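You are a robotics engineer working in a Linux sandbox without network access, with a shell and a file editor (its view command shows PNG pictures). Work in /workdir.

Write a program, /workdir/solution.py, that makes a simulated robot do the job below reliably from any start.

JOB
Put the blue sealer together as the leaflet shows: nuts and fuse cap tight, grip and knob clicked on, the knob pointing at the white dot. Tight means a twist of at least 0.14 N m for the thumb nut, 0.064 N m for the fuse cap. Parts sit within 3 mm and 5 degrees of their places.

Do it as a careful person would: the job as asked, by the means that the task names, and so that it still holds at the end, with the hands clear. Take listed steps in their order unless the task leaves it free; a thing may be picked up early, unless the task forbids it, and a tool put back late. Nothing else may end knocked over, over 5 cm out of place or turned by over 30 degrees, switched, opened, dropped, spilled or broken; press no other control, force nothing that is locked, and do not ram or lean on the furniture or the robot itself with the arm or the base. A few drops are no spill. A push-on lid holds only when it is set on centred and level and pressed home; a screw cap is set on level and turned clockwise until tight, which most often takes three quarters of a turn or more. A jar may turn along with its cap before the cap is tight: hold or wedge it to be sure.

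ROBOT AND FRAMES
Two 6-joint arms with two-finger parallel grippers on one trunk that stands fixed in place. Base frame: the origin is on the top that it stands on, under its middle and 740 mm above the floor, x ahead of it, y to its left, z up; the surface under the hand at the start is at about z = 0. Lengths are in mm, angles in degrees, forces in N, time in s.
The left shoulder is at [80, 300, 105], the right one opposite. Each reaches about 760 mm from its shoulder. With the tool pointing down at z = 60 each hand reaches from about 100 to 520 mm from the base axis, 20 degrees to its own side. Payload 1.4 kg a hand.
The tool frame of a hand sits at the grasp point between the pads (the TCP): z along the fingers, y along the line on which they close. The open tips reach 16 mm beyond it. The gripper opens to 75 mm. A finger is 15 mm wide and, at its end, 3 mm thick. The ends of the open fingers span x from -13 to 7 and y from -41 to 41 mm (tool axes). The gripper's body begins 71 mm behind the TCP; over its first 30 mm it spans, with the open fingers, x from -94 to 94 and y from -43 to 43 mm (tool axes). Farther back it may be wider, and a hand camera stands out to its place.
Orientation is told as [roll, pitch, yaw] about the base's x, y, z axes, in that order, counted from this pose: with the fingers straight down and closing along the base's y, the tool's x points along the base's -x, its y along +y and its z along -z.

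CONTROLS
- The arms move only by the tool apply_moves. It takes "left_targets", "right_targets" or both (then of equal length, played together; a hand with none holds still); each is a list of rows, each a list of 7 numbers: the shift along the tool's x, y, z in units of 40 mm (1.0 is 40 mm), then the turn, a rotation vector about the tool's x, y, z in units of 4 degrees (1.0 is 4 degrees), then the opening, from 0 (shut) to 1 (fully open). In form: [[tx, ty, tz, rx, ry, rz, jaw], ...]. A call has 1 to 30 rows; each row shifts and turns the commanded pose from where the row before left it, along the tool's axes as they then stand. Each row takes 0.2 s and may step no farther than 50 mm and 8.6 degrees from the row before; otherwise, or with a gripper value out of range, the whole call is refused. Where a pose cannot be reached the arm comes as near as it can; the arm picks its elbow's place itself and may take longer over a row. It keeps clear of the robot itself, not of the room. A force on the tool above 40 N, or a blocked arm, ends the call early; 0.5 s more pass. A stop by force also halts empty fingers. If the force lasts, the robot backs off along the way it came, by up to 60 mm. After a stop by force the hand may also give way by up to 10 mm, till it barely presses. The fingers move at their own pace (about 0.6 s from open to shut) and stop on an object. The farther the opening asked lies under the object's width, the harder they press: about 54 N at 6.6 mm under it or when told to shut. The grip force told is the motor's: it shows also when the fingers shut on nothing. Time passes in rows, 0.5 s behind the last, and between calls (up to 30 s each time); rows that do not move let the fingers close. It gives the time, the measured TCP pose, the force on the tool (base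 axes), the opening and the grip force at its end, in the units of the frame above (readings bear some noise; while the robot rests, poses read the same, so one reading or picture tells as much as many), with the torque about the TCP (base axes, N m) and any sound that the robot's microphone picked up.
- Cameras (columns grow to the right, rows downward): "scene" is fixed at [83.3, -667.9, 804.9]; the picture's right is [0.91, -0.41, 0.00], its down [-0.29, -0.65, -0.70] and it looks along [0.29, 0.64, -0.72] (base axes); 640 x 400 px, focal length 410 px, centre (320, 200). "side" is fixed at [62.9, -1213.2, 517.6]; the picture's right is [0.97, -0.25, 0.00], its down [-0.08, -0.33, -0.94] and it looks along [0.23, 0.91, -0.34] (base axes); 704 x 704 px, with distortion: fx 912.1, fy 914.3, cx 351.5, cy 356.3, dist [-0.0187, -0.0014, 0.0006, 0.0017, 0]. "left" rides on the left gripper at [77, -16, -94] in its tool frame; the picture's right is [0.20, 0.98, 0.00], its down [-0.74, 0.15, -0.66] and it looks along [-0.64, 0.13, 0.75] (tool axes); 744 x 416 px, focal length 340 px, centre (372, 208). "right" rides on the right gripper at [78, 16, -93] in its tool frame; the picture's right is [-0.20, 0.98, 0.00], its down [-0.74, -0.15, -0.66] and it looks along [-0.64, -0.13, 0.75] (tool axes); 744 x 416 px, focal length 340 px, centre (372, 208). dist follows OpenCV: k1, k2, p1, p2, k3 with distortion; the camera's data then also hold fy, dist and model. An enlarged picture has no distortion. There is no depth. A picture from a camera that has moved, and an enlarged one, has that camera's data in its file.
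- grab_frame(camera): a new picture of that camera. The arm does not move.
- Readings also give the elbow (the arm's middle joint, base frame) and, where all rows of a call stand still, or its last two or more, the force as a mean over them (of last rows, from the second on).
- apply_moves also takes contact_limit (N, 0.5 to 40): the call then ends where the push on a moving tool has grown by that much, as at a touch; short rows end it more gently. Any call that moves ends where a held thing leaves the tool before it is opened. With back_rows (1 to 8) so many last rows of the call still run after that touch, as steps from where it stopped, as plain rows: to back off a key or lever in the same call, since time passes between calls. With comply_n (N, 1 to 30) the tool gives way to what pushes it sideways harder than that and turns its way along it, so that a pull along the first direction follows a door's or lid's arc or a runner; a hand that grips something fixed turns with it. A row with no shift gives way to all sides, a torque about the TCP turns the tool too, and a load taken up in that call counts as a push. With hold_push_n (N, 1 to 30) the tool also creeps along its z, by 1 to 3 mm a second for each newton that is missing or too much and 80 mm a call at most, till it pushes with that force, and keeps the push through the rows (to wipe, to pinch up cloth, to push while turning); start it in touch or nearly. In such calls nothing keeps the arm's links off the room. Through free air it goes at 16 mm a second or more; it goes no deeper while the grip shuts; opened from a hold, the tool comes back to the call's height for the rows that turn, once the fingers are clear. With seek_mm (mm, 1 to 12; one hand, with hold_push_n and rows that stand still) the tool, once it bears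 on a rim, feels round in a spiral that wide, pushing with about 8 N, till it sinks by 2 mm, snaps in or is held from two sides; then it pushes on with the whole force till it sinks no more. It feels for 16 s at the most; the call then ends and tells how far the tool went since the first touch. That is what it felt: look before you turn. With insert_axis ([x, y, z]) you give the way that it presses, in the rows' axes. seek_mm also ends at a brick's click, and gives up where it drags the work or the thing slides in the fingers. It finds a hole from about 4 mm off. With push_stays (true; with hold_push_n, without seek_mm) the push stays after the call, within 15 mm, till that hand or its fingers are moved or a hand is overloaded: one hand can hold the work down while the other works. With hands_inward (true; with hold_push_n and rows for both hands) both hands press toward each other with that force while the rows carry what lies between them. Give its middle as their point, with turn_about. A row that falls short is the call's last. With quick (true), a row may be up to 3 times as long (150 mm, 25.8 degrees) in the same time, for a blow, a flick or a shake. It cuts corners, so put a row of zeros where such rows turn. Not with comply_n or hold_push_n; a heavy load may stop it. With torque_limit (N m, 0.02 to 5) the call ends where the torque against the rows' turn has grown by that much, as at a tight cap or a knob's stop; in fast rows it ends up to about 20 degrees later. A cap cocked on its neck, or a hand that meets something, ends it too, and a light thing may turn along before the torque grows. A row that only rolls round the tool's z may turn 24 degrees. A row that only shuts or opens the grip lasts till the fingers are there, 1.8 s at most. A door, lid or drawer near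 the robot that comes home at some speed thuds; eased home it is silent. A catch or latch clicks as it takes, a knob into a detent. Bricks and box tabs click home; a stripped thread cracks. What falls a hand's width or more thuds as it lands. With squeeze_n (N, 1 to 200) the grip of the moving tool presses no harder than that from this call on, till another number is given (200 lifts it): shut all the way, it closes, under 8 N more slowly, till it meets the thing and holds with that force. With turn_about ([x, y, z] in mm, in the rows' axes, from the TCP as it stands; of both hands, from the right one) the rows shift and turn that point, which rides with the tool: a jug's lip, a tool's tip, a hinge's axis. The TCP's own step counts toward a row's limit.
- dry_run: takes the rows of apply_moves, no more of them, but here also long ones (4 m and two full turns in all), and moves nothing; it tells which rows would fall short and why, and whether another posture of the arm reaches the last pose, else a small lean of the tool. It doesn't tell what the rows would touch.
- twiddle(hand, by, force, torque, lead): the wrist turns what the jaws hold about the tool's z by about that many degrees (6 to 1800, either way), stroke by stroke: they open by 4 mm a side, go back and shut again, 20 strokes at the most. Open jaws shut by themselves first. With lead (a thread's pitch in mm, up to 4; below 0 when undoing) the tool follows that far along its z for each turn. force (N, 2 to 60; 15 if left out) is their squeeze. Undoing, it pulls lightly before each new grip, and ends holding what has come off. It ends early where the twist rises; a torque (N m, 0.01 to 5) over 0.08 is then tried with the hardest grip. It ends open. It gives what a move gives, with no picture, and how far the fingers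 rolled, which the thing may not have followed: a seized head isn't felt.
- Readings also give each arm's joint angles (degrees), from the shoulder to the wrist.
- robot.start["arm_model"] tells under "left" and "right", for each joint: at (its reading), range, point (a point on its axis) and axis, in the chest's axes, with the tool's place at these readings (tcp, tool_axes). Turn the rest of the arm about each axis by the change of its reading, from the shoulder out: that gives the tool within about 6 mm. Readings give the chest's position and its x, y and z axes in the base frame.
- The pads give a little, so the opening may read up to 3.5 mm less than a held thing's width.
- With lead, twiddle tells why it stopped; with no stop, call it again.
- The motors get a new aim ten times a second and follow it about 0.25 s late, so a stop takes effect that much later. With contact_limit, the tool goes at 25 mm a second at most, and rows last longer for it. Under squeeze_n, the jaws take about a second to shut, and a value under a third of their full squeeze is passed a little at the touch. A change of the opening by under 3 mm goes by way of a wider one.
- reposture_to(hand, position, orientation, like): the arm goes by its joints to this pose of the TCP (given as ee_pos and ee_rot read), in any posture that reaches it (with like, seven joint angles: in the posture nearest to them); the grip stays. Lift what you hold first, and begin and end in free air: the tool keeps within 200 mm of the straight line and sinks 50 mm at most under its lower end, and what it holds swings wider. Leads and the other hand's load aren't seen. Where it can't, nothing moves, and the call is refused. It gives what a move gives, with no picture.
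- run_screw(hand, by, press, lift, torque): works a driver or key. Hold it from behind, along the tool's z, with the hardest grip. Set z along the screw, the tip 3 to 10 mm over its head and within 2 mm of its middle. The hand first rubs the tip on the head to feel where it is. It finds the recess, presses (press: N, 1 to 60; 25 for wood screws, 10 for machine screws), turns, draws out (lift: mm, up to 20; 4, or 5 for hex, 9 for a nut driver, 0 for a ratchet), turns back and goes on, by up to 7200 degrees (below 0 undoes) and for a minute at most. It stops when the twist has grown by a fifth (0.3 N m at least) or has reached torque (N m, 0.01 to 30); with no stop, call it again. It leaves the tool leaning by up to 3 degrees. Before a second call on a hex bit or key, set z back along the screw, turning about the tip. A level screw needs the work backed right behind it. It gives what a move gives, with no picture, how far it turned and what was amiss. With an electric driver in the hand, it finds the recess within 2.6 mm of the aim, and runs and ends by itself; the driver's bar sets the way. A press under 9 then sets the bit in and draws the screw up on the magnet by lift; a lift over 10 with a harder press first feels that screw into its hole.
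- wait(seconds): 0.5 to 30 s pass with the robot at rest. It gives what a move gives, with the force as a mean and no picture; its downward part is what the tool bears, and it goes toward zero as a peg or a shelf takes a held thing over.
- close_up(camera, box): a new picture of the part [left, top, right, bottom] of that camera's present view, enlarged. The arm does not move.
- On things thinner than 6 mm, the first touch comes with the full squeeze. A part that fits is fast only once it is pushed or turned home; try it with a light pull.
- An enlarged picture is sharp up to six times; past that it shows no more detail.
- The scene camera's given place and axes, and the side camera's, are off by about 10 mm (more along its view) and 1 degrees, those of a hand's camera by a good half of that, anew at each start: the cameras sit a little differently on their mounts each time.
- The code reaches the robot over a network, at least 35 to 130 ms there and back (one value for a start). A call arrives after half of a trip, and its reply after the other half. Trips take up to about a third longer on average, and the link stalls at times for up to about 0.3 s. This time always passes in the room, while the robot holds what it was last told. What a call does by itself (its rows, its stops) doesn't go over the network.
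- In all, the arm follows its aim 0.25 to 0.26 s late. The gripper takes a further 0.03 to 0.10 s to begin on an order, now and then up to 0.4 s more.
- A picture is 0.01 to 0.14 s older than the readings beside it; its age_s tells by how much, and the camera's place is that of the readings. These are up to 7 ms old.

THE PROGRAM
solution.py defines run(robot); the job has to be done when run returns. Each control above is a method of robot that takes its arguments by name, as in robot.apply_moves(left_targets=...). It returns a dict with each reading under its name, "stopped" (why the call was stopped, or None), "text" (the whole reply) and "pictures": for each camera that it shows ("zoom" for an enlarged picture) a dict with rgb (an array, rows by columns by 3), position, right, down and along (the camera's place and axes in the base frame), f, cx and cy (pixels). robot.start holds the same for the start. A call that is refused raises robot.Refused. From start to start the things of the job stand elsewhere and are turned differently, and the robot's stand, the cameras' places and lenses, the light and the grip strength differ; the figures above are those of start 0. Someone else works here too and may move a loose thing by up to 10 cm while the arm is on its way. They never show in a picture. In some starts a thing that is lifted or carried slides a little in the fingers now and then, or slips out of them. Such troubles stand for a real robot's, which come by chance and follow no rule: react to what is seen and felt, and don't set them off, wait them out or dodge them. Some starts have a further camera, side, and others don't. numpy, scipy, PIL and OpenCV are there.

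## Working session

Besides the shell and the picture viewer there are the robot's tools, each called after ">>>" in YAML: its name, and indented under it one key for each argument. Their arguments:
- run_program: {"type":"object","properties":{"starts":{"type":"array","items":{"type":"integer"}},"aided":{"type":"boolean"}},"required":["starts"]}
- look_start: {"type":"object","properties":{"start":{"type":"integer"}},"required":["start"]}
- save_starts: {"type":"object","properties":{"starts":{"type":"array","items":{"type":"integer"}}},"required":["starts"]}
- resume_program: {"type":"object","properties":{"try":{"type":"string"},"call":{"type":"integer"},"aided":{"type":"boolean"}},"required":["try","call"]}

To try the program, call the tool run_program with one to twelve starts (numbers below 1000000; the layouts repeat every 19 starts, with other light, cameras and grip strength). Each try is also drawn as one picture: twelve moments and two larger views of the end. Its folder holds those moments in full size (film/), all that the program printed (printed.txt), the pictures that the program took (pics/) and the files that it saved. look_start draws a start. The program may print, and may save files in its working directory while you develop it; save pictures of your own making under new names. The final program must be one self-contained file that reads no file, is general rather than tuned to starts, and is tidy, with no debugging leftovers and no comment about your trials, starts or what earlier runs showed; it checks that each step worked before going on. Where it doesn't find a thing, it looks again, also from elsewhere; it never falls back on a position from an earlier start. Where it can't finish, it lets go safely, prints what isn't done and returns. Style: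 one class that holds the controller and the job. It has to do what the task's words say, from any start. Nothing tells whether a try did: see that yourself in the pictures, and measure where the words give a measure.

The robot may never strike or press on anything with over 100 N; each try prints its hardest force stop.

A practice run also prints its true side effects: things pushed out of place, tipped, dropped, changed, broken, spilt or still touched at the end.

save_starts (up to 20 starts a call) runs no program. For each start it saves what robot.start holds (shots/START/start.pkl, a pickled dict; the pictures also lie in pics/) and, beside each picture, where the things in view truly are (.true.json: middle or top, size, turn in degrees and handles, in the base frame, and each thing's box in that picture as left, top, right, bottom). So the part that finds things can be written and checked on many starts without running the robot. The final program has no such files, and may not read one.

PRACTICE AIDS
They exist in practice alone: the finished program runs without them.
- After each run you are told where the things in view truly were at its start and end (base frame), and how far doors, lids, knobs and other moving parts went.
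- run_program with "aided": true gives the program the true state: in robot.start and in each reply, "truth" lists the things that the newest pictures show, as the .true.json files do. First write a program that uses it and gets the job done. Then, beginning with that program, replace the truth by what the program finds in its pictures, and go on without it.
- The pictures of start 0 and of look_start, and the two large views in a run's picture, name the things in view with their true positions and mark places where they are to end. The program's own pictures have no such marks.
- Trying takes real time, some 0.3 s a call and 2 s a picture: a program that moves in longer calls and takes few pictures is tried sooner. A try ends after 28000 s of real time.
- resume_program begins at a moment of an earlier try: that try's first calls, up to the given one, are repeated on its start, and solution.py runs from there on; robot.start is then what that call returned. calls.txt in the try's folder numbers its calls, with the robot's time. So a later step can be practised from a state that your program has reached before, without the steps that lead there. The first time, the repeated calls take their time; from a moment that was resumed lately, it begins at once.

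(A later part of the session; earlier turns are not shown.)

```bash
cd /workdir/src; cat g_handle.py
```

```text
    # -------- handling

    def surroundings(self, kind, pose, margin):
        return apply(pose, grid(*np.transpose([kind.low - margin, kind.high + margin])))

    def open_for(self, hand, posture, openings, enough, without=()):
        """Chooses the widest of some openings that leaves the hand room enough in a posture, else the roomiest."""
        openings = np.minimum(openings, FULL_OPENING)
        self.jaw[hand] = openings[self.clearance(hand, [posture] * len(openings), openings, (), without).clip(None, enough).argmax()]

    def approach(self, hand, part, pose, grasp):
        """Brings the open hand in front of a part."""
        posture = self.posture(hand, pose @ part.kind.grasps[grasp] @ shift(z=-45))
        self.open_for(hand, posture, part.kind.widths[grasp] + np.arange(40, 7, -8), 8)
        self.go(hand, posture)

    def enclose(self, hand, part, pose, grasp):
        """Brings the open fingers round a part."""
        kind, tool = part.kind, pose @ part.kind.grasps[grasp]
        self.open_for(hand, self.posture(hand, tool), kind.widths[grasp] + np.arange(14, 5, -2), 3, [part])
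        tips, back = apply(kind.grasps[grasp], TIP * UP)[0], -kind.grasps[grasp][:3, Z]
        deep = np.clip((np.where(back > 0, kind.high - tips, tips - kind.low) / abs(back).clip(1e-3)).min() + 4, 7, 22)
        self.glide(hand, tool @ shift(z=-deep - 10), pace=8)
        self.arrive(hand, tool @ shift(z=-deep), 1.3)
        self.glide(hand, tool, pace=2.5)

    def feel_table(self, hand):
        """The table's height beside a part that the fingers are round, as their tips feel it, if they can get there."""
        tool, tips = self.tool(hand), grid((-4.7, 3.8), (self.jaw[hand] / 2 + 1) * np.array([-1, 1]), [TIP])
        height = apply(tool, tips)[:, Z].min()
        if height > 13 or self.clearance(hand, self.posture(hand, shift(z=2 - height) @ tool), self.jaw[hand])[0] < 0.3:
            return None
        self.glide(hand, shift(z=-height - 7) @ tool, pace=2.5)
        return apply(self.tool(hand), tips)[:, Z].min()

    def clasp(self, hand, part, pose, grasp):
        """Shuts the fingers on a part and checks that they have it."""
        kind, tool = part.kind, pose @ part.kind.grasps[grasp]
        if length(place_of(tool) - place_of(self.tool(hand))) > 8:
            self.refused[hand].append(self.posture(hand, tool))
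            raise Setback(f"the fingers did not get round the {kind.name}")
        self.grip(hand, 0, squeeze_n=kind.squeeze)
        self.note("gripped", kind.name, self.opening(hand), step_between(tool, self.tool(hand)))
        if not max(kind.widths[grasp] - 3, 1) < self.opening(hand) < kind.widths[grasp] + 4:
            self.mistakes.append((kind, apply(pose, kind.middle)[0]))
            if part.pose is not None:
                part.lose(fallen=not kind.long)
            raise Setback(f"the {kind.name} was not caught")
        part.pose, part.grasp, part.in_hand = None, grasp, between_pads(inverse(self.tool(hand)) @ pose, kind.squared[grasp])
        self.load[hand] = part

    def take(self, hand, part, pose, grasp):
        """Takes hold of a part where it lies."""
        kind, part.pose = part.kind, pose
        self.park(OTHER[hand])
        self.approach(hand, part, pose, grasp)
        view = self.look(hand, self.surroundings(kind, pose, 14))
        pose, score = self.refind(view, part, [7, 18])
        self.note("before", kind.name, score, step_between(part.pose, pose), view.n, pose)
        if score < (0.12 if kind in (FUSE, ELEMENT) else 0.25) - 0.03 * self.setbacks:
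            raise Setback(f"the {kind.name} is not where it was")
        part.pose = pose
        self.enclose(hand, part, pose, grasp)
        bottom = extent(kind.bodies, pose)[0][Z]
        table = self.feel_table(hand) if bottom < 4 else None
        self.note("table", table, bottom)
        if table is not None:
            sight = place_of(view.camera) - part.middle()
            pose = shift(*sight * (min(table, 6) - bottom) / sight[Z]) @ pose
            self.enclose(hand, part, pose, grasp)
        self.clasp(hand, part, pose, grasp)

    def lift(self, hand):
        """Lifts the load, unless it turns out to be something that is fast."""
        part, start = self.load[hand], self.tool(hand)
        self.glide(hand, shift(z=16) @ start)
        self.note("lifted", (self.tool(hand) - start)[Z, 3])
        if (self.tool(hand) - start)[Z, 3] < 6:
            self.glide(hand, start)
            self.let_go(hand)
            self.mistakes += [(part.kind, part.middle())] * 2
            part.lose()
            raise Setback(f"what was taken for the {part.kind.name} is fast")
        self.glide(hand, shift(z=26) @ self.tool(hand), pace=10)

    def hand_over(self, hand, passing):
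        """Passes a hand's load to the other hand."""
        taker, part = OTHER[hand], self.load[hand]
        self.go(hand, passing.posture)
        self.approach(taker, part, self.tool(hand) @ part.in_hand @ passing.turned, passing.second)
        tool = self.tool(hand)
        points = np.vstack([self.surroundings(part.kind, tool @ part.in_hand, 12), apply(tool, grid((-30, 10), (-30, 30), [-20]))])
        mine, theirs = ([self.look(who), self.look(who, points)] for who in (hand, taker))
        bodies = hand_bodies(self.opening(hand)) + placed(part.kind.bodies, part.in_hand, True)
        bare = [altered(view, blockers=view.blockers[:2]) for view in theirs]
        seen = search(bare[:1], bodies, tool, grid(*[spaced(12, 1.5)] * 3, [0], [0], [0]), 2.5)[0]
        seen, score = fit(bare, bodies, tool, (6, 6, 6, 1, 1, 1), 8, seen)
        self.note("passing", part.kind.name, score, step_between(tool, seen), [v.n for v in mine + theirs], tool, seen, part.in_hand, self.opening(hand))
        for view in theirs:
            view.camera = tool @ inverse(seen) @ view.camera
        self.sight_load(hand, mine + theirs)
        pose = seen @ part.in_hand @ passing.turned
        self.enclose(taker, part, pose, passing.second)
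        self.clasp(taker, part, pose, passing.second)
        self.load[hand] = None
        self.back_off(hand)
        self.park(hand)

    def sight_base(self, hand, points):
        """A whole picture, one enlarged round some points, and the base's pose as they show it."""
        views = [self.look(hand), self.look(hand, points)]
        loads = [(part.kind.bodies, self.tool(holder) @ part.in_hand, 2.0) for holder, part in self.load.items() if part is not None]
        seen = [altered(view, blockers=view.blockers + loads) for view in self.screened(views, (), BASE)]
        guess, slack = levelled(self.base, BASE_HEIGHT), (12, 12, 5, 0.8, 0.8, 3)
        pose = search(seen[:1], self.sealer, self.base, steps_round(self.base, seen[0], spaced(12, 1), spaced(4, 4), yaw=spaced(3, 1.5)), 1.5)[0]
        pose = fit(seen[:1], self.sealer, guess, slack, 6, pose)[0]
        pose, score = fit(seen, self.sealer, guess, slack, 5, pose)
        self.note("base", score, step_between(guess, pose), views[0].n, pose)
        self.base_lost = score < 0.4
        if self.base_lost:
            raise Setback("the base was not made out")
        return views, pose

    def observe(self, hand, points, watched=True):
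        """Pictures of work on the base from the working hand and from the other, brought into line by the base."""
        views, self.base = self.sight_base(hand, points)
        if watched:
            more, base = self.sight_base(OTHER[hand], points)
            for view in more:
                view.camera = self.base @ inverse(base) @ view.camera
            views += more
        for view in views:
            view.blockers = view.blockers + [(self.sealer, self.base, -0.5)]
        return views

    def watch(self, hand, kind, pose, crossing=(), unlike=()):
        """Sends a hand to where its camera sees a part and the base, from above or `crossing` some directions."""
        part = apply(pose, grid(np.linspace(kind.low[X], kind.high[X], 5), [0], np.linspace(kind.low[Z] + 2, kind.high[Z], 3)))
        points, self.jaw[hand] = np.vstack([part, apply(self.base, BASE_TOP)]), FULL_OPENING
        for share in (0.25, 0.8):
            worth = np.repeat([0.7, share], [len(part), len(BASE_TOP)])
            joints, quality = self.vantage(hand, points, (200, 400) if len(crossing) else (170, 260), worth, unlike, crossing)
            if np.count_nonzero(quality[len(part):]) > 4:
                break
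        self.go(hand, joints)

    def watch_load(self, hand, unlike=()):
        """Sends the other hand to where it sees a hand's load from aside."""
        part, tool = self.load[hand], self.tool(hand)
        self.watch(OTHER[hand], part.kind, tool @ part.in_hand, tool[:3, (X, Z)].T, unlike)

    def gather(self, kind, pose):
        """Sends both hands to look at a place on the base, and tells the one that looks from above."""
        hand = self.nearest(place_of(pose))
        self.park(OTHER[hand])
        self.watch(hand, kind, pose)
        self.watch(OTHER[hand], kind, pose, [unit(place_of(self.tool(hand) @ self.mount[hand]) - place_of(pose))])
        return hand

    def sight_load(self, hand, views):
        """Brings up to date how a part sits in the hand, if the pictures leave no doubt. Tells how well they show it."""
        part, tool = self.load[hand], self.tool(hand)
        kind, guess = part.kind, tool @ between_pads(part.in_hand, part.kind.squared[part.grasp])
        pose, trust = sight_held([coarsened(view, guess) for view in views], kind, tool, guess)
        self.note("load", kind.name, trust, step_between(tool @ PINCH, pose @ inverse(guess) @ tool @ PINCH), [v.n for v in views], pose, self.base, [agreement(coarsened(v, guess), kind.bodies, pose, 1.2) for v in views[1::2]])
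        if not kind.long:
            trust -= np.interp(length(apply(pose, kind.middle) - apply(guess, kind.middle))[0], [3, 10], [0, 0.15])
        if trust > TRUSTED:
            part.in_hand = inverse(tool) @ pose
        return trust

    def tool_for(self, hand, goal, lift):
        """The tool's pose that holds its load `lift` short of a goal on the base."""
        part = self.load[hand]
        return self.base @ shift(*lift * part.kind.way) @ goal @ inverse(part.in_hand)

    def misses(self, kind, pose, goal):
        """How far a part's ends are from their places at most: along the way that it comes, and across it."""
        gaps = apply(inverse(self.base) @ pose, kind.ends) - apply(goal, kind.ends)
        askew = 0.6 * abs(yaw_of(inverse(self.base @ goal) @ pose)) if kind is KNOB else 0
        return (gaps @ kind.way).max(), max(length(np.cross(gaps, kind.way)).max(), askew)

    def at_place(self, kind, middle, goal):
        """Whether a part with its middle there is in its place, or partly so."""
        gap = apply(inverse(self.base), middle)[0] - apply(goal, kind.middle)[0]
        return gap @ kind.way < kind.entry + 2 and length(np.cross(gap, kind.way)) < 7

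    def held_misses(self, hand, goal):
        part = self.load[hand]
        return self.misses(part.kind, self.tool(hand) @ part.in_hand, goal)

    def measure(self, hand, goal):
        """Looks at the base and at the load, unless that is deep in its place, and tells how it misses its goal."""
        part = self.load[hand]
        kind, sunk = part.kind, part.kind.entry - self.held_misses(hand, goal)[0]
        points = np.vstack([self.surroundings(kind, pose, 8) for pose in (self.base @ goal, self.tool(hand) @ part.in_hand)])
        if kind in (FUSE, CAP, PIN, GRIP) and sunk > 6 - 2 * (kind is GRIP):
            self.observe(hand, points, False)
        else:
            tried = []
            while self.sight_load(hand, self.observe(hand, points)) < TRUSTED - 0.04 * self.setbacks and sunk < 1:
                tried.append(self.joints(OTHER[hand]))
                if len(tried) > 2:
                    part.fallen = True
                    raise Setback(f"the {kind.name} does not sit in the fingers as it should")
                self.watch_load(hand, tried)
        self.note("misses", *self.held_misses(hand, goal), step_between(self.base @ goal, self.tool(hand) @ part.in_hand))
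        return self.held_misses(hand, goal)

    def inspect(self, hand, part, goal, watched=True):
        """Looks where a part is that should be at its goal, and tells how far short of it."""
        kind, place = part.kind, self.base @ goal
        self.grip(hand, FULL_OPENING)
        views = self.observe(hand, self.surroundings(kind, place, 14), watched)
        place, loose = self.base @ goal, watched and kind not in (FUSE, PIN)
        lift, x, y, yaw = grid(np.arange(-2, kind.entry + 2), spaced(4 * loose * (not kind.long), 1), spaced(4 * loose, 1),
                               spaced(600 / kind.high[X] * kind.long * loose, 70 / kind.high[X])).T
        trials = [self.base @ shift(*np.outer(lift, kind.way).T) @ goal @ shift(x, y) @ turn(Z, yaw) @ inverse(place),
                  place @ shift(spaced(12 * kind.long * loose, 0.7)) @ inverse(place)]
        slack = (3, 3, 4, 2 - 1.5 * kind.long, 2, 4) if loose else (*0.3 + 4 * abs(kind.way @ goal[:3, :3]), 0.3, 0.3, 0.3)
        part.pose, score = sight_moved(views, kind, place, trials, slack)
        self.note("inspect", kind.name, score, step_between(place, part.pose), [v.n for v in views], part.pose, self.base, [agreement(coarsened(v, place), kind.bodies, part.pose, 1.2) for v in views[1::2]])
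        if score < 0.35:
            part.lose()
            return np.inf
        return self.misses(kind, part.pose, goal)[0]

    def back_off(self, hand):
        """Opens the fingers a little and draws them back."""
        self.grip(hand, self.opening(hand) + 9)
        self.glide(hand, self.tool(hand) @ shift(z=-14), pace=3)
        self.glide(hand, self.tool(hand) @ shift(z=-28), pace=10)

    def let_go(self, hand):
        part, self.load[hand] = self.load[hand], None
        part.pose, part.in_hand = self.tool(hand) @ part.in_hand, None
        self.back_off(hand)

    def set_down(self, hand, pose):
        """Lets the load go on the table."""
        part = self.load[hand]
        tool = pose @ inverse(part.in_hand)
        self.go(hand, self.posture(hand, shift(z=28) @ tool))
        self.glide(hand, shift(z=-3) @ tool)
        self.let_go(hand)
        part.pose, part.fallen = pose, part.fallen or pose[Z, :3] @ part.kind.rests[0][Z, :3] < 0.99

    def put_away(self, hand):
        """Sets the load down wherever that is easy, upright if it can be."""
        part = self.load[hand]
        self.park(OTHER[hand])
        kind, hanging = part.kind, DOWN @ part.in_hand
        hanging = shift(z=max(-extent(kind.bodies, hanging)[0][Z], TIP + 2)) @ hanging
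        for rest in kind.rests[:1] + [released for released, *_ in kind.stopovers[1:]] + kind.rests[1:] + [hanging]:
            poses = (self.free_spots(part, rest) @ rest)[:, None] @ kind.turns
            far = length(place_of(poses) - place_of(self.tool(hand))) / 300
            costs = self.rate(hand, poses @ inverse(part.in_hand), far, self.opening(hand) + 9, np.outer([1.5, 28], UP), part)
            if np.isfinite(costs).any():
                return self.set_down(hand, poses[np.unravel_index(costs.argmin(), costs.shape)])
        raise Setback(f"there is no place for the {kind.name}")

    def rub(self, part, spots, moves):
        """Brings the shut fingertips down to the handiest of some spots on or beside a part, and through moves from there."""
        yaw, tilt, lean = grid(np.arange(0, 360, 30), spaced(50, 10), spaced(45, 15)).T
        tools = shift(*spots.T)[:, None] @ turn(Z, yaw) @ turn(Y, tilt) @ turn(X, lean) @ DOWN @ shift(z=-TIP)
        on_top = moves[0][Z] < -5
        lifts = np.array([0 * UP, moves[-1] * (1, 1, 0) * on_top, 22 * UP]) + 3 * UP
        costs = {hand: self.rate(hand, tools, np.arange(len(spots))[:, None] / 2, 0, lifts, part if on_top else None) for hand in SIDES}
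        hand = min(SIDES, key=lambda hand: costs[hand].min())
        if not np.isfinite(costs[hand]).any():
            raise Setback(f"the {part.kind.name} can't be reached")
        tool = tools[np.unravel_index(costs[hand].argmin(), costs[hand].shape)]
        self.park(OTHER[hand])
        self.jaw[hand] = FULL_OPENING / 2
        self.go(hand, self.posture(hand, shift(z=25) @ tool @ shift(z=-20)))
        before, on_base, points = part.pose, inverse(self.base) @ part.pose, self.surroundings(part.kind, part.pose, 14)
        if part.middle()[Z] > BASE_HEIGHT:
            self.observe(hand, points, False)
            part.pose = self.base @ on_base
        else:
            part.pose = self.refind(self.look(hand, points), part, [7, 18])[0]
        tool = part.pose @ inverse(before) @ tool
        self.note("rub", part.kind.name, hand, costs[hand].min(), -tool[2, 2], step_between(before, part.pose))
        self.jaw[hand] = 0
        self.glide(hand, shift(z=22) @ tool, pace=8)
        self.arrive(hand, shift(z=15) @ tool, 1.3)
        self.glide(hand, *shift(*np.transpose(moves)) @ tool, pace=2.5)
        self.note("rubbed", step_between(tool, self.tool(hand)), np.array(self.reply[hand + "_wrist_force"]))
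        self.glide(hand, self.tool(hand) if on_top else tool)
        self.glide(hand, shift(z=30) @ self.tool(hand), pace=6)

    def drag(self, part):
        """Slides a part that is hard to take toward where there is more room and the reach is shorter."""
        kind, (far, angle) = part.kind, grid([55, 95], np.arange(16) * np.pi / 8).T
        moves = np.c_[far * np.cos(angle), far * np.sin(angle), 0 * far]
        points = apply(part.pose, kind.balls[:, :3]) + np.multiply.outer([0.2, 0.45, 0.7, 1], moves)[:, :, None]
        room = self.gaps(points, 0, [part], floor=False).min(2).clip(None, 50).sum(0)
        reach = np.min([abs(length(part.middle() + moves - place_of(root)) - 300).clip(130) for root in self.roots.values()], 0)
        move = moves[(room - reach / 2 - far / 8 + self.random.random(len(far)) * 8 * self.setbacks).argmax()]
        body = kind.bodies[0]
        spots = apply(part.pose, body.middle + np.outer([0, -0.3, 0.3, -0.6, 0.6][:1 + 4 * kind.long], body.half * AHEAD))
        spots[:, Z] = extent(kind.bodies if kind is PIN else [body], part.pose)[1][Z]
        self.note("drag", kind.name, part.middle(), move)
        self.rub(part, spots, np.array([0 * move, move]) - 10 * UP)
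        part.pose = shift(*move) @ part.pose
        part.lose(fallen=not kind.long)

    def fetch(self, kind, goal, part=None):
        """Gets a part into a hand in a grasp that suits its goal. Tells the hand and how the part is to be turned there."""
        for attempt in range(7):
            parts = self.locate(kind) if part is None or part.pose is None else [part]
            parts = [part for part in parts if part.middle()[Z] > BASE_HEIGHT / 2] or parts
            plan = self.plan(parts, goal)
            part = parts[0] if plan is None else plan.part
            there = part.clicked or self.at_place(kind, part.middle(), goal)
            if not there:
                if not self.examine(part, self.nearest(part.middle()) if plan is None else plan.hand):
                    continue
                plan = self.plan([part], goal)
            draggable = kind.long and extent(kind.bodies, part.pose)[0][Z] < 4 and attempt < 2
            if plan is None or draggable and plan.cost > (12, 7.5, np.inf)[self.setbacks % 3]:
                self.drag(part)
                continue
            self.note("plan", kind.name, plan.hand, plan.cost, plan.final, plan.passing is not None, -(plan.start @ kind.grasps[plan.grasp])[2, 2], kind.rough[plan.grasp])
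            hand, end = plan.hand, inverse(self.base) @ plan.end
            self.take(hand, part, plan.start, plan.grasp)
            if not (there and plan.final):
                self.lift(hand)
            if plan.passing is not None:
                self.hand_over(hand, plan.passing)
                hand = OTHER[hand]
            if plan.final:
                return hand, end
            if plan.passing is None:
                self.set_down(hand, plan.end)
            else:
                self.put_away(hand)
        raise Setback(f"the {kind.name} could not be taken in a way that suits its place")
```

```bash
cd /workdir/src; cat h_fit.py f_plan.py
```

```text
    # -------- fitting

    def hover(self, hand, goal, lift):
        part = self.load[hand]
        self.arrive(hand, self.tool_for(hand, goal, lift), 0.8, apply(part.in_hand, part.kind.balls[:, :3]))

    def line_up(self, hand, goal, lift):
        """Brings the load in line with its goal, `lift` short of it, and tells how far short it is then seen."""
        for attempt in range(4):
            self.hover(hand, goal, lift)
            short, aside = self.measure(hand, goal)
            if aside < 1 + 0.3 * attempt:
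                break
        return short

    def wiggle(self, hand, tool, middle, way, arm=np.inf):
        """Feels round in a spiral about a pose of the tool, across a way and, with an `arm`, turning about `middle`."""
        count = np.arange(1, 29)
        size = np.interp(count, [0, 22, 28], [1, 4.5, 0])
        first = unit(np.cross(way, (1, 0, 0)))
        across = np.outer(size * np.cos(0.8 * count), first) + np.outer(size * np.sin(0.8 * count), np.cross(way, first))
        tools = shift(*(middle + across).T) @ turn(Z, np.degrees(size * np.sin(0.5 * count) / arm)) @ shift(*-middle) @ tool
        self.steer(hand, [self.posture(hand, pose) for pose in (*tools, tool)])

    def peck(self, hand, goal, short):
        """Taps round about the mouth where the load is held up. Gives the step from the goal to where it went in."""
        way = self.load[hand].kind.way
        for count in range(1, 13):
            angle = 2.4 * count + self.setbacks
            near = shift(*1.15 * np.sqrt(count) * (np.cos(angle) * AHEAD + np.sin(angle) * np.cross(way, AHEAD))) @ goal
            self.glide(hand, shift(*4 * self.base[:3, :3] @ way) @ self.tool(hand), pace=2)
            self.hover(hand, near, short + 4)
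            self.glide(hand, self.tool_for(hand, near, short - 5), pace=2)
            if self.held_misses(hand, goal)[0] < short - 2.5:
                return step_between(goal, near)
        return np.zeros(6)

    def corrected(self, hand, goal, bias):
        """A step from the goal to aim at, changed so as to make up for how far aside of it the load is."""
        part = self.load[hand]
        way, off = part.kind.way @ goal[:3, :3], step_between(self.base @ goal, self.tool(hand) @ part.in_hand)
        aside = np.r_[off[:3] - way * (off[:3] @ way), 0, 0, off[5] * way[Z] * (part.kind.period > 0)]
        return (bias - 0.6 * aside).clip(-MOST_BIAS, MOST_BIAS)

    def centre(self, hand, goal, lift, bias=np.zeros(6)):
        """Slides a load that is in its place to the middle of its play, and tells how it then misses its goal."""
        for attempt in range(6):
            self.glide(hand, self.tool_for(hand, goal @ nudge(bias), lift), pace=1.5)
            short, aside = self.measure(hand, goal)
            if aside < 1.1 + 0.15 * attempt:
                break
            bias = self.corrected(hand, goal, bias)
        return short, aside

    def advance(self, hand, goal, short):
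        """Moves the load in, a little at a time, and feels round where it is held up. Tells whether it got in."""
        part, snags, snagged, bias = self.load[hand], 0, False, np.zeros(6)
        kind, way = part.kind, self.base[:3, :3] @ part.kind.way
        while snags < 3:
            at_mouth = short > kind.entry - 2.5
            depth = max(min(short, kind.entry) - (5.5 if snagged or at_mouth else 10), kind.drop - 1.5)
            if snagged and at_mouth and (snags > 1 or kind in (PIN, CAP)):
                bias = self.peck(hand, goal, short)
            else:
                tool = self.tool_for(hand, goal @ nudge(bias), depth)
                self.glide(hand, tool, pace=2)
                if snagged:
                    self.wiggle(hand, tool, place_of(self.base @ goal), way, 100 if kind.long and way[Z] > 0.5 else np.inf)
            before, (short, aside) = short, self.measure(hand, goal)
            bias = self.corrected(hand, goal, bias)
            if part.clicked or short < min(kind.entry - 1.6, kind.drop + kind.play + 0.8):
                if kind in (COVER, LEVER):
                    return max(self.centre(hand, goal, -0.5, bias)) < 3
                if part.clicked or aside < 3.3:
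                    self.glide(hand, self.tool_for(hand, goal @ nudge(bias / 2), kind.drop - (5 if kind is PIN else 1.5)), pace=2.5)
                    return True
            snagged = short > min(before, kind.entry) - 2 or short > depth + 4
            snags += snagged
        return False

    def insert(self, hand, goal):
        """Brings the load into its place, as far as it is to be held."""
        part = self.load[hand]
        kind = part.kind
        part.insertions += 1
        if not self.at_place(kind, apply(self.tool(hand) @ part.in_hand, kind.middle)[0], goal):
            self.go(hand, self.posture(hand, shift(z=16) @ self.tool_for(hand, goal, kind.entry + 5)))
        self.watch_load(hand)
        short, aside = self.measure(hand, goal)
        for _ in range(1 if kind is CAP else 2):
            tool = self.tool_for(hand, goal, kind.drop)
            posture = self.posture(hand, tool)
            if (self.clearance(hand, posture, self.opening(hand), (), [part], PARKED)[0] < -4 - self.setbacks
                    or length(step_between(tool, tool_at(self.roots[hand], posture))[3:]) > 8):
                raise Setback(f"the {kind.name} has shifted too far in the fingers")
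            if short > kind.entry - 1.6 or aside > (9 if kind in (COVER, LEVER) else 3.3):
                if short < kind.entry + 2:
                    self.glide(hand, shift(*(kind.entry + 4 - short) * self.base[:3, :3] @ kind.way) @ self.tool(hand))
                    part.clicked = False
                short = self.line_up(hand, goal, kind.entry + 4)
            if self.advance(hand, goal, short):
                return
            short, aside = self.held_misses(hand, goal)[0], np.inf
        raise Setback(f"the {kind.name} does not go in")

    def press(self, hand, goal):
        """Presses the load down on its place till it clicks, or with about 30 N."""
        part, tool = self.load[hand], self.tool_for(hand, goal, 0)
        for depth in range(5, 80, 5):
            if part.clicked or self.reply[hand + "_wrist_force"][Z] > 30 or (tool - self.tool(hand))[Z, 3] > 8:
                break
            if self.lead(hand, [self.posture(hand, shift(z=-depth) @ tool)] * 2):
                break
            self.note("press", depth, np.array(self.reply[hand + "_wrist_force"]), step_between(tool, self.tool(hand)), self.reply.get("heard"))
        self.steer(hand, [self.posture(hand, self.tool(hand))] * 2)

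    def strokes(self, axis, width):
        """The hand, and the tool's poses about an upright axis, for the longest and straightest stroke clockwise."""
        yaws, found = np.arange(360, -360, -7.5), []
        for hand in SIDES:
            x, y, _ = place_of(axis) - place_of(self.roots[hand])
            radial = shift(*place_of(axis)) @ turn(Z, np.degrees(np.arctan2(y, x)))
            for rise, outward, tilt in grid([0, 1.5], [0, 5, 10, 15], [0, -10, 10, -20, 20, -30, 30]):
                tools = radial @ shift(z=rise) @ turn(Y, -outward) @ turn(Z, yaws) @ turn(Y, tilt) @ DOWN @ shift(z=4 - TIP)
                free = np.isfinite(self.toil(hand, tools, 8 * UP))
                if free.any():
                    free[free] = self.clearance(hand, joints_for(self.roots[hand], tools[free]), width + 10, (), self.parts, PARKED) > 1.8 - self.setbacks / 2
                    run = max(np.split(np.arange(len(yaws)), np.flatnonzero(np.diff(free)) + 1), key=lambda run: free[run].sum())
                    found.append((free[run].sum() / (1 + rise / 5 + (outward / 7) ** 2 + (tilt / 20) ** 2), hand, tools[run]))
        worth, hand, tools = max(found, key=lambda option: option[0], default=(0, None, None))
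        if not worth or len(tools) < 6:
            raise Setback("there is no room to turn the hand")
        return hand, tools

    def screw(self, part, goal):
        """Screws a part down, stroke by stroke with a light grip, then tightens it with the hardest.
        The strokes are quick only where little but the wrist's roll moves, else the arm would shake."""
        kind = part.kind
        head = shift(z=kind.high[Z] - 3.5)
        hand, tools = self.strokes(self.base @ goal @ head, kind.width)
        tools = inverse(self.base) @ tools
        self.note("strokes", hand, len(tools), np.degrees(np.arccos(-tools[[0, -1], 2, 2].clip(-1, 1))))
        self.park(OTHER[hand])
        at, self.jaw[hand] = len(tools) // 2, kind.width + 11
        self.go(hand, self.posture(hand, self.base @ shift(z=kind.drop + 32) @ tools[at]))
        lift = min(self.inspect(hand, part, goal, False), kind.drop + 1)
        self.jaw[hand] = kind.width + 11
        self.glide(hand, self.base @ shift(z=lift + 22) @ tools[at], pace=10)
        self.arrive(hand, self.base @ shift(z=lift + 10) @ tools[at], 1.3)
        self.glide(hand, self.base @ shift(z=lift) @ tools[at])
        for _ in range(int(3200 / 7.5 / (len(tools) - 1)) + 3):
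            postures = np.array([self.posture(hand, tool) for tool in self.base @ shift(z=lift) @ tools])
            stride = 3 if abs(postures[3:] - postures[:-3])[:, :5].max() < 5 else 1
            self.steer(hand, [*postures[at:0:-stride], postures[0]], quick=stride > 1)
            self.learn_sag(hand, postures[0], 0.5)
            self.grip(hand, 0, squeeze_n=10)
            if abs(self.opening(hand) - kind.width) > 3:
                raise Setback(f"the fingers lost the {kind.name}")
            stopped = self.lead(hand, [*postures[stride:-1:stride], postures[-1]], torque_limit=0.1 if kind.twist > 0.1 else 0.06, quick=stride > 1)
            at = abs(postures[:, 5] - self.joints(hand)[5]).argmin()
            self.note("stroke", at, self.reply[hand + "_torque"][Z], self.opening(hand), apply(inverse(self.base @ goal) @ self.tool(hand), [(0, 0, TIP)])[0], stopped and stopped[20:60], self.reply.get("heard"))
            lift, stiff = max(0.0, lift - at * 7.5 / 360 * 0.8), "torque" in str(stopped) or self.reply[hand + "_torque"][Z] > 0.12
            self.grip(hand, kind.width + 11)
            if stiff:
                self.steer(hand, [*postures[at:0:-stride], postures[0]], quick=stride > 1)
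                tight = self.tighten(hand, postures, kind.twist)
                at = abs(postures[:, 5] - self.joints(hand)[5]).argmin()
                if tight:
                    self.back_off(hand)
                    return hand
                self.grip(hand, kind.width + 11)
        raise Setback(f"the {kind.name} does not get tight")

    def tighten(self, hand, postures, twist):
        """Turns on in small steps till the readings, which include the wrist's friction, show well over a twist."""
        self.grip(hand, 0, squeeze_n=200)
        twists, wanted = [0.0], 0.07 + 1.6 * twist
        for share in np.arange(0.3, min(len(postures) - 1, 64 * twist), 2 * twist):
            posture = postures[int(share)] + share % 1 * (postures[int(share) + 1] - postures[int(share)])
            self.steer(hand, [posture] * 2)
            twists.append(self.reply[hand + "_torque"][Z])
            if np.mean(twists[-2:]) > wanted or twists[-1] > 1.3 * wanted:
                self.note("tight", np.round(twists, 2).tolist(), self.reply.get("heard"))
                return True
        self.note("not tight", np.round(twists, 2).tolist())
        return False

    # -------- the steps

    def find_peg(self, goal):
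        """The palm grip's place on the pressure arm, which has some play on its hinge."""
        hand = self.gather(GRIP, self.base @ goal @ shift(z=-16))
        views = self.observe(hand, self.surroundings(GRIP, self.base @ goal @ shift(z=-10), 25))
        for view in views:
            view.blockers = view.blockers[:-1]
        arm = self.base @ goal @ inverse(PEG)
        hinge = arm @ shift(132, 0, 11)
        yaw, pitch = grid(spaced(3.5, 0.15), spaced(1.2, 0.15)).T
        pose, score = sight_moved(views, LEVER, arm, [hinge @ turn(Z, yaw) @ turn(Y, pitch) @ inverse(hinge)], (1, 3, 2, 0.3, 0.6, 1.2))
        self.note("inspect", LEVER.name, score, step_between(arm, pose), [v.n for v in views], pose, self.base, [likeness(v, LEVER.bodies, pose) for v in views[1::2]])
        if score < 0.3:
            raise Setback("the peg was not made out")
        return shift(*place_of(inverse(self.base) @ pose @ PEG))

    def sits(self, part, goal):
        """Whether a part was last seen sitting as it should before any screwing."""
        if part is None or part.pose is None or part.suspect:
            return False
        kind, play = part.kind, part.kind.play + min(0.2 * self.setbacks, 0.6)
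        short, aside = self.misses(kind, part.pose, goal)
        return (part.clicked or part.pushes >= kind.pushes) and short < play + (kind.drop if kind.twist else 0) and aside < play

    def rub_in(self, part, goal):
        """Works a clamp strip that lies on its dowels down onto them, since the fingers can't grasp it there."""
        spot = (40 * np.sign((part.pose[:3, X] @ UP) or 1), 0, part.kind.high[Z])
        spots = apply(part.pose, [spot])
        size, angle = np.linspace(0, 4, 16), np.arange(16) * 1.2
        move = (apply(self.base @ goal, [spot]) - spots) * (1, 1, 0)
        self.rub(part, spots, np.vstack([0 * move, move + np.c_[size * np.cos(angle), size * np.sin(angle), 0 * size], move]) - 7 * UP)

    def push_home(self, part, goal):
        """Pushes a part that is nearly in its place with the shut fingertips: the pin on its head, others from above."""
        kind = part.kind
        if kind is PIN:
            head, way = apply(self.base @ goal, [(kind.low[X], 0, -3)]), self.base[:3, :3] @ kind.way
            gap = max(self.misses(kind, part.pose, goal)[0], 0) + 12
            self.rub(part, head + gap * way, np.outer([0, -gap - 6], way))
        else:
            self.rub(part, apply(part.pose, [kind.high * UP]), np.outer([-10, -25 - 5 * part.pushes], UP))
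        part.pushes += 1

    def set_in(self, kind, goal, part):
        """Fetches a part, brings it into its place and lets it go. Tells the part and the hand."""
        hand, end = self.fetch(kind, goal, part)
        part = self.load[hand]
        if not (kind is GRIP and part.clicked):
            self.insert(hand, end)
        if kind.clicks:
            self.press(hand, end)
        if kind is GRIP and part.clicked:
            self.centre(hand, shift(y=-goal[Y, 3]) @ end, 1)
        self.let_go(hand)
        part.suspect = False
        return part, hand

    def part_near(self, kind, goal):
        """The part that an earlier attempt has left at or near its place, if any."""
        return next((part for part in self.parts if part.kind is kind and part.middle() is not None
                     and length(part.middle() - apply(self.base @ goal, kind.middle)[0]) < kind.entry + 25), None)

    def install(self, kind, goal):
        """Fits a part and checks it."""
< truncated 73 characters >.clicked else goal
        part = self.part_near(kind, place)
        if part is not None:
            self.inspect(self.gather(kind, self.base @ place), part, place)
        if not self.sits(part, goal):
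            hand, begun = None, self.setbacks % 3 and part is not None and part.pose is not None
            if begun and kind is STRIP:
                self.rub_in(part, goal)
            elif not (begun and kind.pushes and not part.clicked and self.at_place(kind, part.middle(), place)):
                part, hand = self.set_in(kind, place, part)
            if kind.pushes and not part.clicked:
                self.push_home(part, place)
                hand = None
            self.inspect(hand or self.gather(kind, self.base @ goal), part, goal)
            if not self.sits(part, goal):
                raise Setback(f"the {kind.name} does not sit right")
        if kind is GRIP:
            self.push_home(Part(PIN, self.base @ HINGE), HINGE)
        if kind.twist and self.inspect(self.screw(part, goal), part, goal, False) > 2.5 + self.setbacks / 2:
            raise Setback(f"the {kind.name} is not down on its seat")
        self.parts.remove(part)

    def reopen(self, kind, suspect):
        """Counts an earlier step as not done, so that its part is looked at again or, if `suspect`, set in anew."""
        for number in self.done:
            if STEPS[number][0] is kind:
                self.parts.insert(0, Part(kind, self.base @ STEPS[number][1], suspect=suspect))
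                self.set_done([other for other in self.done if other != number])

    def carry_out(self, last):
        """Does the leaflet's steps up to one. A cap that has been taken off again may have drawn out the fuse,
        and a pin that does not go in may mean that the pressure arm's hole is out of line."""
        kind, goal = STEPS[last]
        part = self.parts[0]
        if part.kind is kind and kind in (CAP, PIN) and part.insertions > (kind is PIN) and self.part_near(kind, goal) is None:
            part.insertions = 0
            self.reopen(FUSE if kind is CAP else LEVER, kind is PIN)
        for number in range(last + 1):
            if number not in self.done:
                self.install(*STEPS[number])
                self.set_done(self.done + [number])

    def draw_clear(self, hand):
        """Draws a hand back from whatever it is at."""
        part = self.load[hand]
        if part is not None and part.clicked:
            self.let_go(hand)
        elif part is not None:
            middle = apply(self.tool(hand) @ part.in_hand, part.kind.middle)[0]
            if any(kind is part.kind and self.at_place(kind, middle, goal) for kind, goal in STEPS):
                self.glide(hand, shift(*self.base[:3, :3] @ part.kind.way * (part.kind.entry + 6)) @ self.tool(hand))
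        if self.clearance(hand, self.joints(hand), self.opening(hand), self.load_balls(hand))[0] < 8:
            if self.load[hand] is None:
                self.back_off(hand)
            self.glide(hand, shift(z=20) @ self.tool(hand))

    def recover(self):
        """Brings both hands into free air, and empty, after a setback."""
        for hand in sorted(SIDES, key=lambda hand: self.load[hand] is not None):
            with suppress(Setback):
                self.draw_clear(hand)
            if self.load[hand] is not None:
                self.put_away(hand)
        if self.base_lost:
            self.relocate_base()

    def persist(self, action, tries):
        """Tries an action again and again till it works, and tells whether it did."""
        for self.setbacks in range(tries):
            try:
                if self.setbacks:
                    self.recover()
                action()
                return True
            except Exception as setback:
                print(f"Setback: {setback}")
                self.note("setback", repr(setback))
        return False

    def clear_away(self):
        self.recover()
        for hand in SIDES:
            self.jaw[hand] = FULL_OPENING
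            self.park(hand)

    def assemble(self):
        """Does the whole job, or as much of it as can be done in the leaflet's order."""
        if self.persist(self.calibrate, 3) and self.persist(self.survey, 3):
            for number in range(len(STEPS)):
                if not self.persist(partial(self.carry_out, number), 14):
                    break
        self.persist(self.clear_away, 4)
        left = ", ".join(kind.name for number, (kind, _) in enumerate(STEPS) if number not in self.done)
        print(f"Not done: {left}." if left else "The sealer is put together.")


def run(robot):
    SealerAssembly(robot).assemble()

    # -------- planning

    def toil(self, hand, tools, lift):
        """How hard it is for a hand to be at each of some poses and to lift from there."""
        toil = strain(hand, tools)
        steep = np.isfinite(toil)
        tools = tools[steep]
        joints = joints_for(self.roots[hand], tools)
        leeway = np.min([self.leeway(hand, joints), self.leeway(hand, joints_for(self.roots[hand], shift(*lift) @ tools))]
                        + [abs(joints - posture).max(1) - 8 for posture in self.refused[hand]], 0)
        toil[steep] += np.where(leeway > 4, (1 - leeway / 20).clip(0) ** 2 + (joints[:, 5] / 150) ** 2, np.inf)
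        return toil

    def rate(self, hand, tools, extra, openings, lifts, part):
        """The costs of some poses of the tool, if the hand keeps clear of all but a part after each of the lifts.
        Only the most promising are worked out. After setbacks chance has a say, so that other ways are tried."""
        toil = self.toil(hand, tools, lifts[-1]) + extra + self.random.random(tools.shape[:-2]) * min(self.setbacks / 2, 2)
        costs, ranked = np.full(toil.shape, np.inf), np.argsort(toil, axis=None)[:np.isfinite(toil).sum()]
        for first in range(0, len(ranked), 400):
            some = np.unravel_index(ranked[first:first + 400], toil.shape)
            clear = np.min([self.clearance(hand, joints_for(self.roots[hand], shift(*lift) @ tools[some]),
                                           np.broadcast_to(openings, toil.shape)[some], (), [part], PARKED) for lift in lifts], 0)
            costs[some] = toil[some] + np.where(clear > 0.3, 2 / clear.clip(1), np.inf)
            if np.isfinite(costs).sum() > 100:
                break
        return costs

    def options(self, hand, part, pose, lifts, room, extra=0.0):
        """For each grasp, the cost at the best of a part's like poses, with `room` beside the part, and that pose."""
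        kind = part.kind
        poses = pose @ kind.turns
        costs = self.rate(hand, poses[:, None] @ kind.grasps, kind.awkward / 2 + extra, kind.widths + 2 * room, lifts, part)
        return costs.min(0), poses[costs.argmin(0)]

    def taking(self, hand, part, pose):
        return self.options(hand, part, pose, np.outer([0, 20], UP), 4)

    def fitting(self, hand, part, goal):
        """The options at a part's goal. The hand's camera has to see the base there, so it should not face away from it.
        On the palm grip the pads should close across the pressure arm, for then they tell exactly where its end is."""
        kind, tools = part.kind, (goal @ part.kind.turns)[:, None] @ part.kind.grasps
        blind = ((tools[..., :3, X] * (BASE_TOP.mean(0) - place_of(tools))).sum(-1) / 90).clip(0)
        blind = 3 * (1 + tools[..., X, X]) if kind is GRIP else blind
        lifts = np.outer([kind.drop, kind.entry + 8], self.base[:3, :3] @ kind.way)
        return self.options(hand, part, self.base @ goal, lifts, 2, np.where(kind.rough, np.inf, blind))

    def free_spots(self, part, rest):
        """Places on the table, each with a turn, where a part may lie in a rest well clear of all else."""
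        kind, middle = part.kind, 0.6 * self.base[1, 3]
        x, y, yaw = self.random.uniform((130, middle - 300, 0), (480, middle + 300, 360), (700, 3)).T
        spots = shift(x, y) @ turn(Z, yaw)
        gaps = self.gaps(apply(spots @ rest, kind.balls[:, :3]), kind.balls[:, 3], [part], floor=False).min(1)
        return spots[(gaps > 22) & (y > self.base[1, 3] - 330)][:200]

    def via_table(self, part, released, rest, before, after):
        """For the best few spots, the options of letting a part go there so that it comes to a rest, and the cost of
        going on from there. `before` and `after` tell what each grasp costs each hand before and after."""
        kind, spots = part.kind, self.free_spots(part, rest)

        def roughly(pose, costs):
            tools, totals = (pose @ kind.turns)[:, None] @ kind.grasps, []
            for hand in SIDES:
                best = np.unravel_index(np.argsort(strain(hand, tools) + costs[hand], axis=None)[:200], tools.shape[:2])
                totals.append((self.toil(hand, spots[:, None] @ tools[best], 20 * UP) + costs[hand][best[1]]).min(1))
            return np.min(totals, 0)

        there, wanted = roughly(released, before), 5
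        for spot in spots[np.argsort(there + roughly(rest, after).clip(0, 30))[:min(14, np.isfinite(there).sum())]]:
            puts = {hand: self.taking(hand, part, spot @ released) for hand in SIDES}
            if any(np.isfinite(before[hand] + puts[hand][0]).any() for hand in SIDES):
                takes = puts if np.allclose(released, rest) else {hand: self.taking(hand, part, spot @ rest) for hand in SIDES}
                onward = min((takes[hand][0] + after[hand]).min() for hand in SIDES)
                yield puts, min(onward, 30)
                wanted -= onward < 30
            if not wanted:
                break

    def meeting(self, hand, part, grasp, other):
        """A low posture in which a hand holds a part by one grasp so that the other hand can take it by another."""
        kind, poses = part.kind, shift(*self.random.uniform((170, -220, 70), (450, 220, 240), (12000, 3)).T)
        poses[:, :3, :3] = Rotation.from_quat(self.random.normal(size=(len(poses), 4))).as_matrix()
        postures = {who: np.array([joints_for(self.roots[who], poses @ tool @ shift(z=-back)) for back in (0, 55)])
                    for who, tool in ((hand, grasp), (OTHER[hand], other))}
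        leeway = np.min([self.leeway(who, joints).min(0) for who, joints in postures.items()], 0)
        over_base = self.gaps(place_of(poses) * [1, 1, 0], 0, self.parts, floor=False) < 60
        load = np.c_[apply(inverse(grasp), kind.balls[:, :3]), kind.balls[:, 3]]
        for i in np.argsort(np.where(leeway > 10, poses[:, Z, 3] - 3 * leeway.clip(0, 25) + 50 * over_base, np.inf))[:min(60, (leeway > 10).sum())]:
            arms = [arm_balls(who, self.roots[who], joints[:1, i], kind.width + 10) for who, joints in postures.items()]
            if apart(*arms[0], arms[1][0][0], arms[1][1])[0] > -1 and all(
                    self.clearance(who, joints[:, i], FULL_OPENING, load if who == hand else (), [part], PARKED).min() > 18
                    for who, joints in postures.items()):
                return postures[hand][0, i]
        return None

    def handover(self, hand, part, costs, onward):
        """The best way for a hand to take a part and pass it to the other, given what each grasp costs either."""
        kind, pairs = part.kind, []
        turned, second = grid(range(len(kind.turns)), np.flatnonzero(np.isfinite(onward))).astype(int).T
        others = kind.turns[turned] @ kind.grasps[second]
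        middles, radii = hand_balls(OTHER[hand], kind.widths[second] + 12)
        for first in np.argsort(costs)[:min(16, np.isfinite(costs).sum())]:
            mine, sizes = hand_balls(hand, kind.widths[first] + 8)
            room = apart(apply(others, middles), radii, apply(kind.squared[first], mine), sizes)
            total = costs[first] + onward[second] + np.where(room > 0.5, 8 / room.clip(1), np.inf)
            pairs += [(total[i], first, i) for i in np.argsort(total)[:3] if np.isfinite(total[i])]
        for cost, first, i in sorted(pairs)[:12]:
            posture = self.meeting(hand, part, kind.squared[first], others[i])
            if posture is not None:
                return SimpleNamespace(cost=cost, grasp=first, posture=posture, turned=kind.turns[turned[i]], second=second[i])
        return None

    def plan(self, parts, goal):
        """Which of some like parts to take next, with which hand and grasp, and where to put it: at its goal or,
        where a new grasp does better, on the table or into the other hand. A round part that has toppled is
        stood up by tilting the hand, in stages if need be. None if there is no way."""
        kind, plans = parts[0].kind, []
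        fits = {hand: self.fitting(hand, parts[0], goal) for hand in SIDES}
        takes = {(part, hand): self.taking(hand, part, part.pose) for part in parts for hand in SIDES}
        toppled = [part for part in parts if part.pose[Z, :3] @ kind.rests[0][Z, :3] < 0.6]
        unsure = toppled if kind is KNOB else []

        def consider(puts, extra, final):
            for (part, hand), (costs, poses) in takes.items():
                total = costs + puts[hand][0] + (np.inf if final and part in unsure else extra)
                best = total.argmin()
                plans.append(SimpleNamespace(cost=total[best], part=part, hand=hand, grasp=best, start=poses[best],
                                             end=puts[hand][1][best], final=final, passing=None))

        consider(fits, 0, True)
        before = {hand: np.min([takes[part, hand][0] for part in parts], 0) for hand in SIDES}
        after = {hand: costs for hand, (costs, _) in fits.items()}
        for released, rest, cost in kind.stopovers[:None if toppled else 1]:
            if min(plan.cost for plan in plans) > cost + 2.5:
                for puts, onward in self.via_table(parts[0], released, rest, before, after):
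                    consider(puts, cost + onward, False)
            tools = (released @ kind.turns)[:, None] @ kind.grasps
            after = {hand: np.minimum(after[hand], 15 + strain(hand, tools).min(0)) for hand in SIDES} if kind is not FUSE else after
        for (part, hand), (costs, poses) in takes.items():
            if kind.long and part in toppled and min(plan.cost for plan in plans) > costs.min() + 9:
                onward, ends = fits[OTHER[hand]]
                spare = np.where(kind.rough, np.inf, 6 + kind.awkward + 3 * (1 + kind.grasps[:, Z, Z]))
                passing = None if kind is PIN else self.handover(hand, part, costs, np.minimum(onward, spare))
                if passing is not None:
                    plans.append(SimpleNamespace(
                        cost=passing.cost + 6, part=part, hand=hand, grasp=passing.grasp, start=poses[passing.grasp],
                        end=ends[passing.second], final=np.isfinite(onward[passing.second]), passing=passing))
        return min((plan for plan in plans if np.isfinite(plan.cost)), key=lambda plan: plan.cost, default=None)
```

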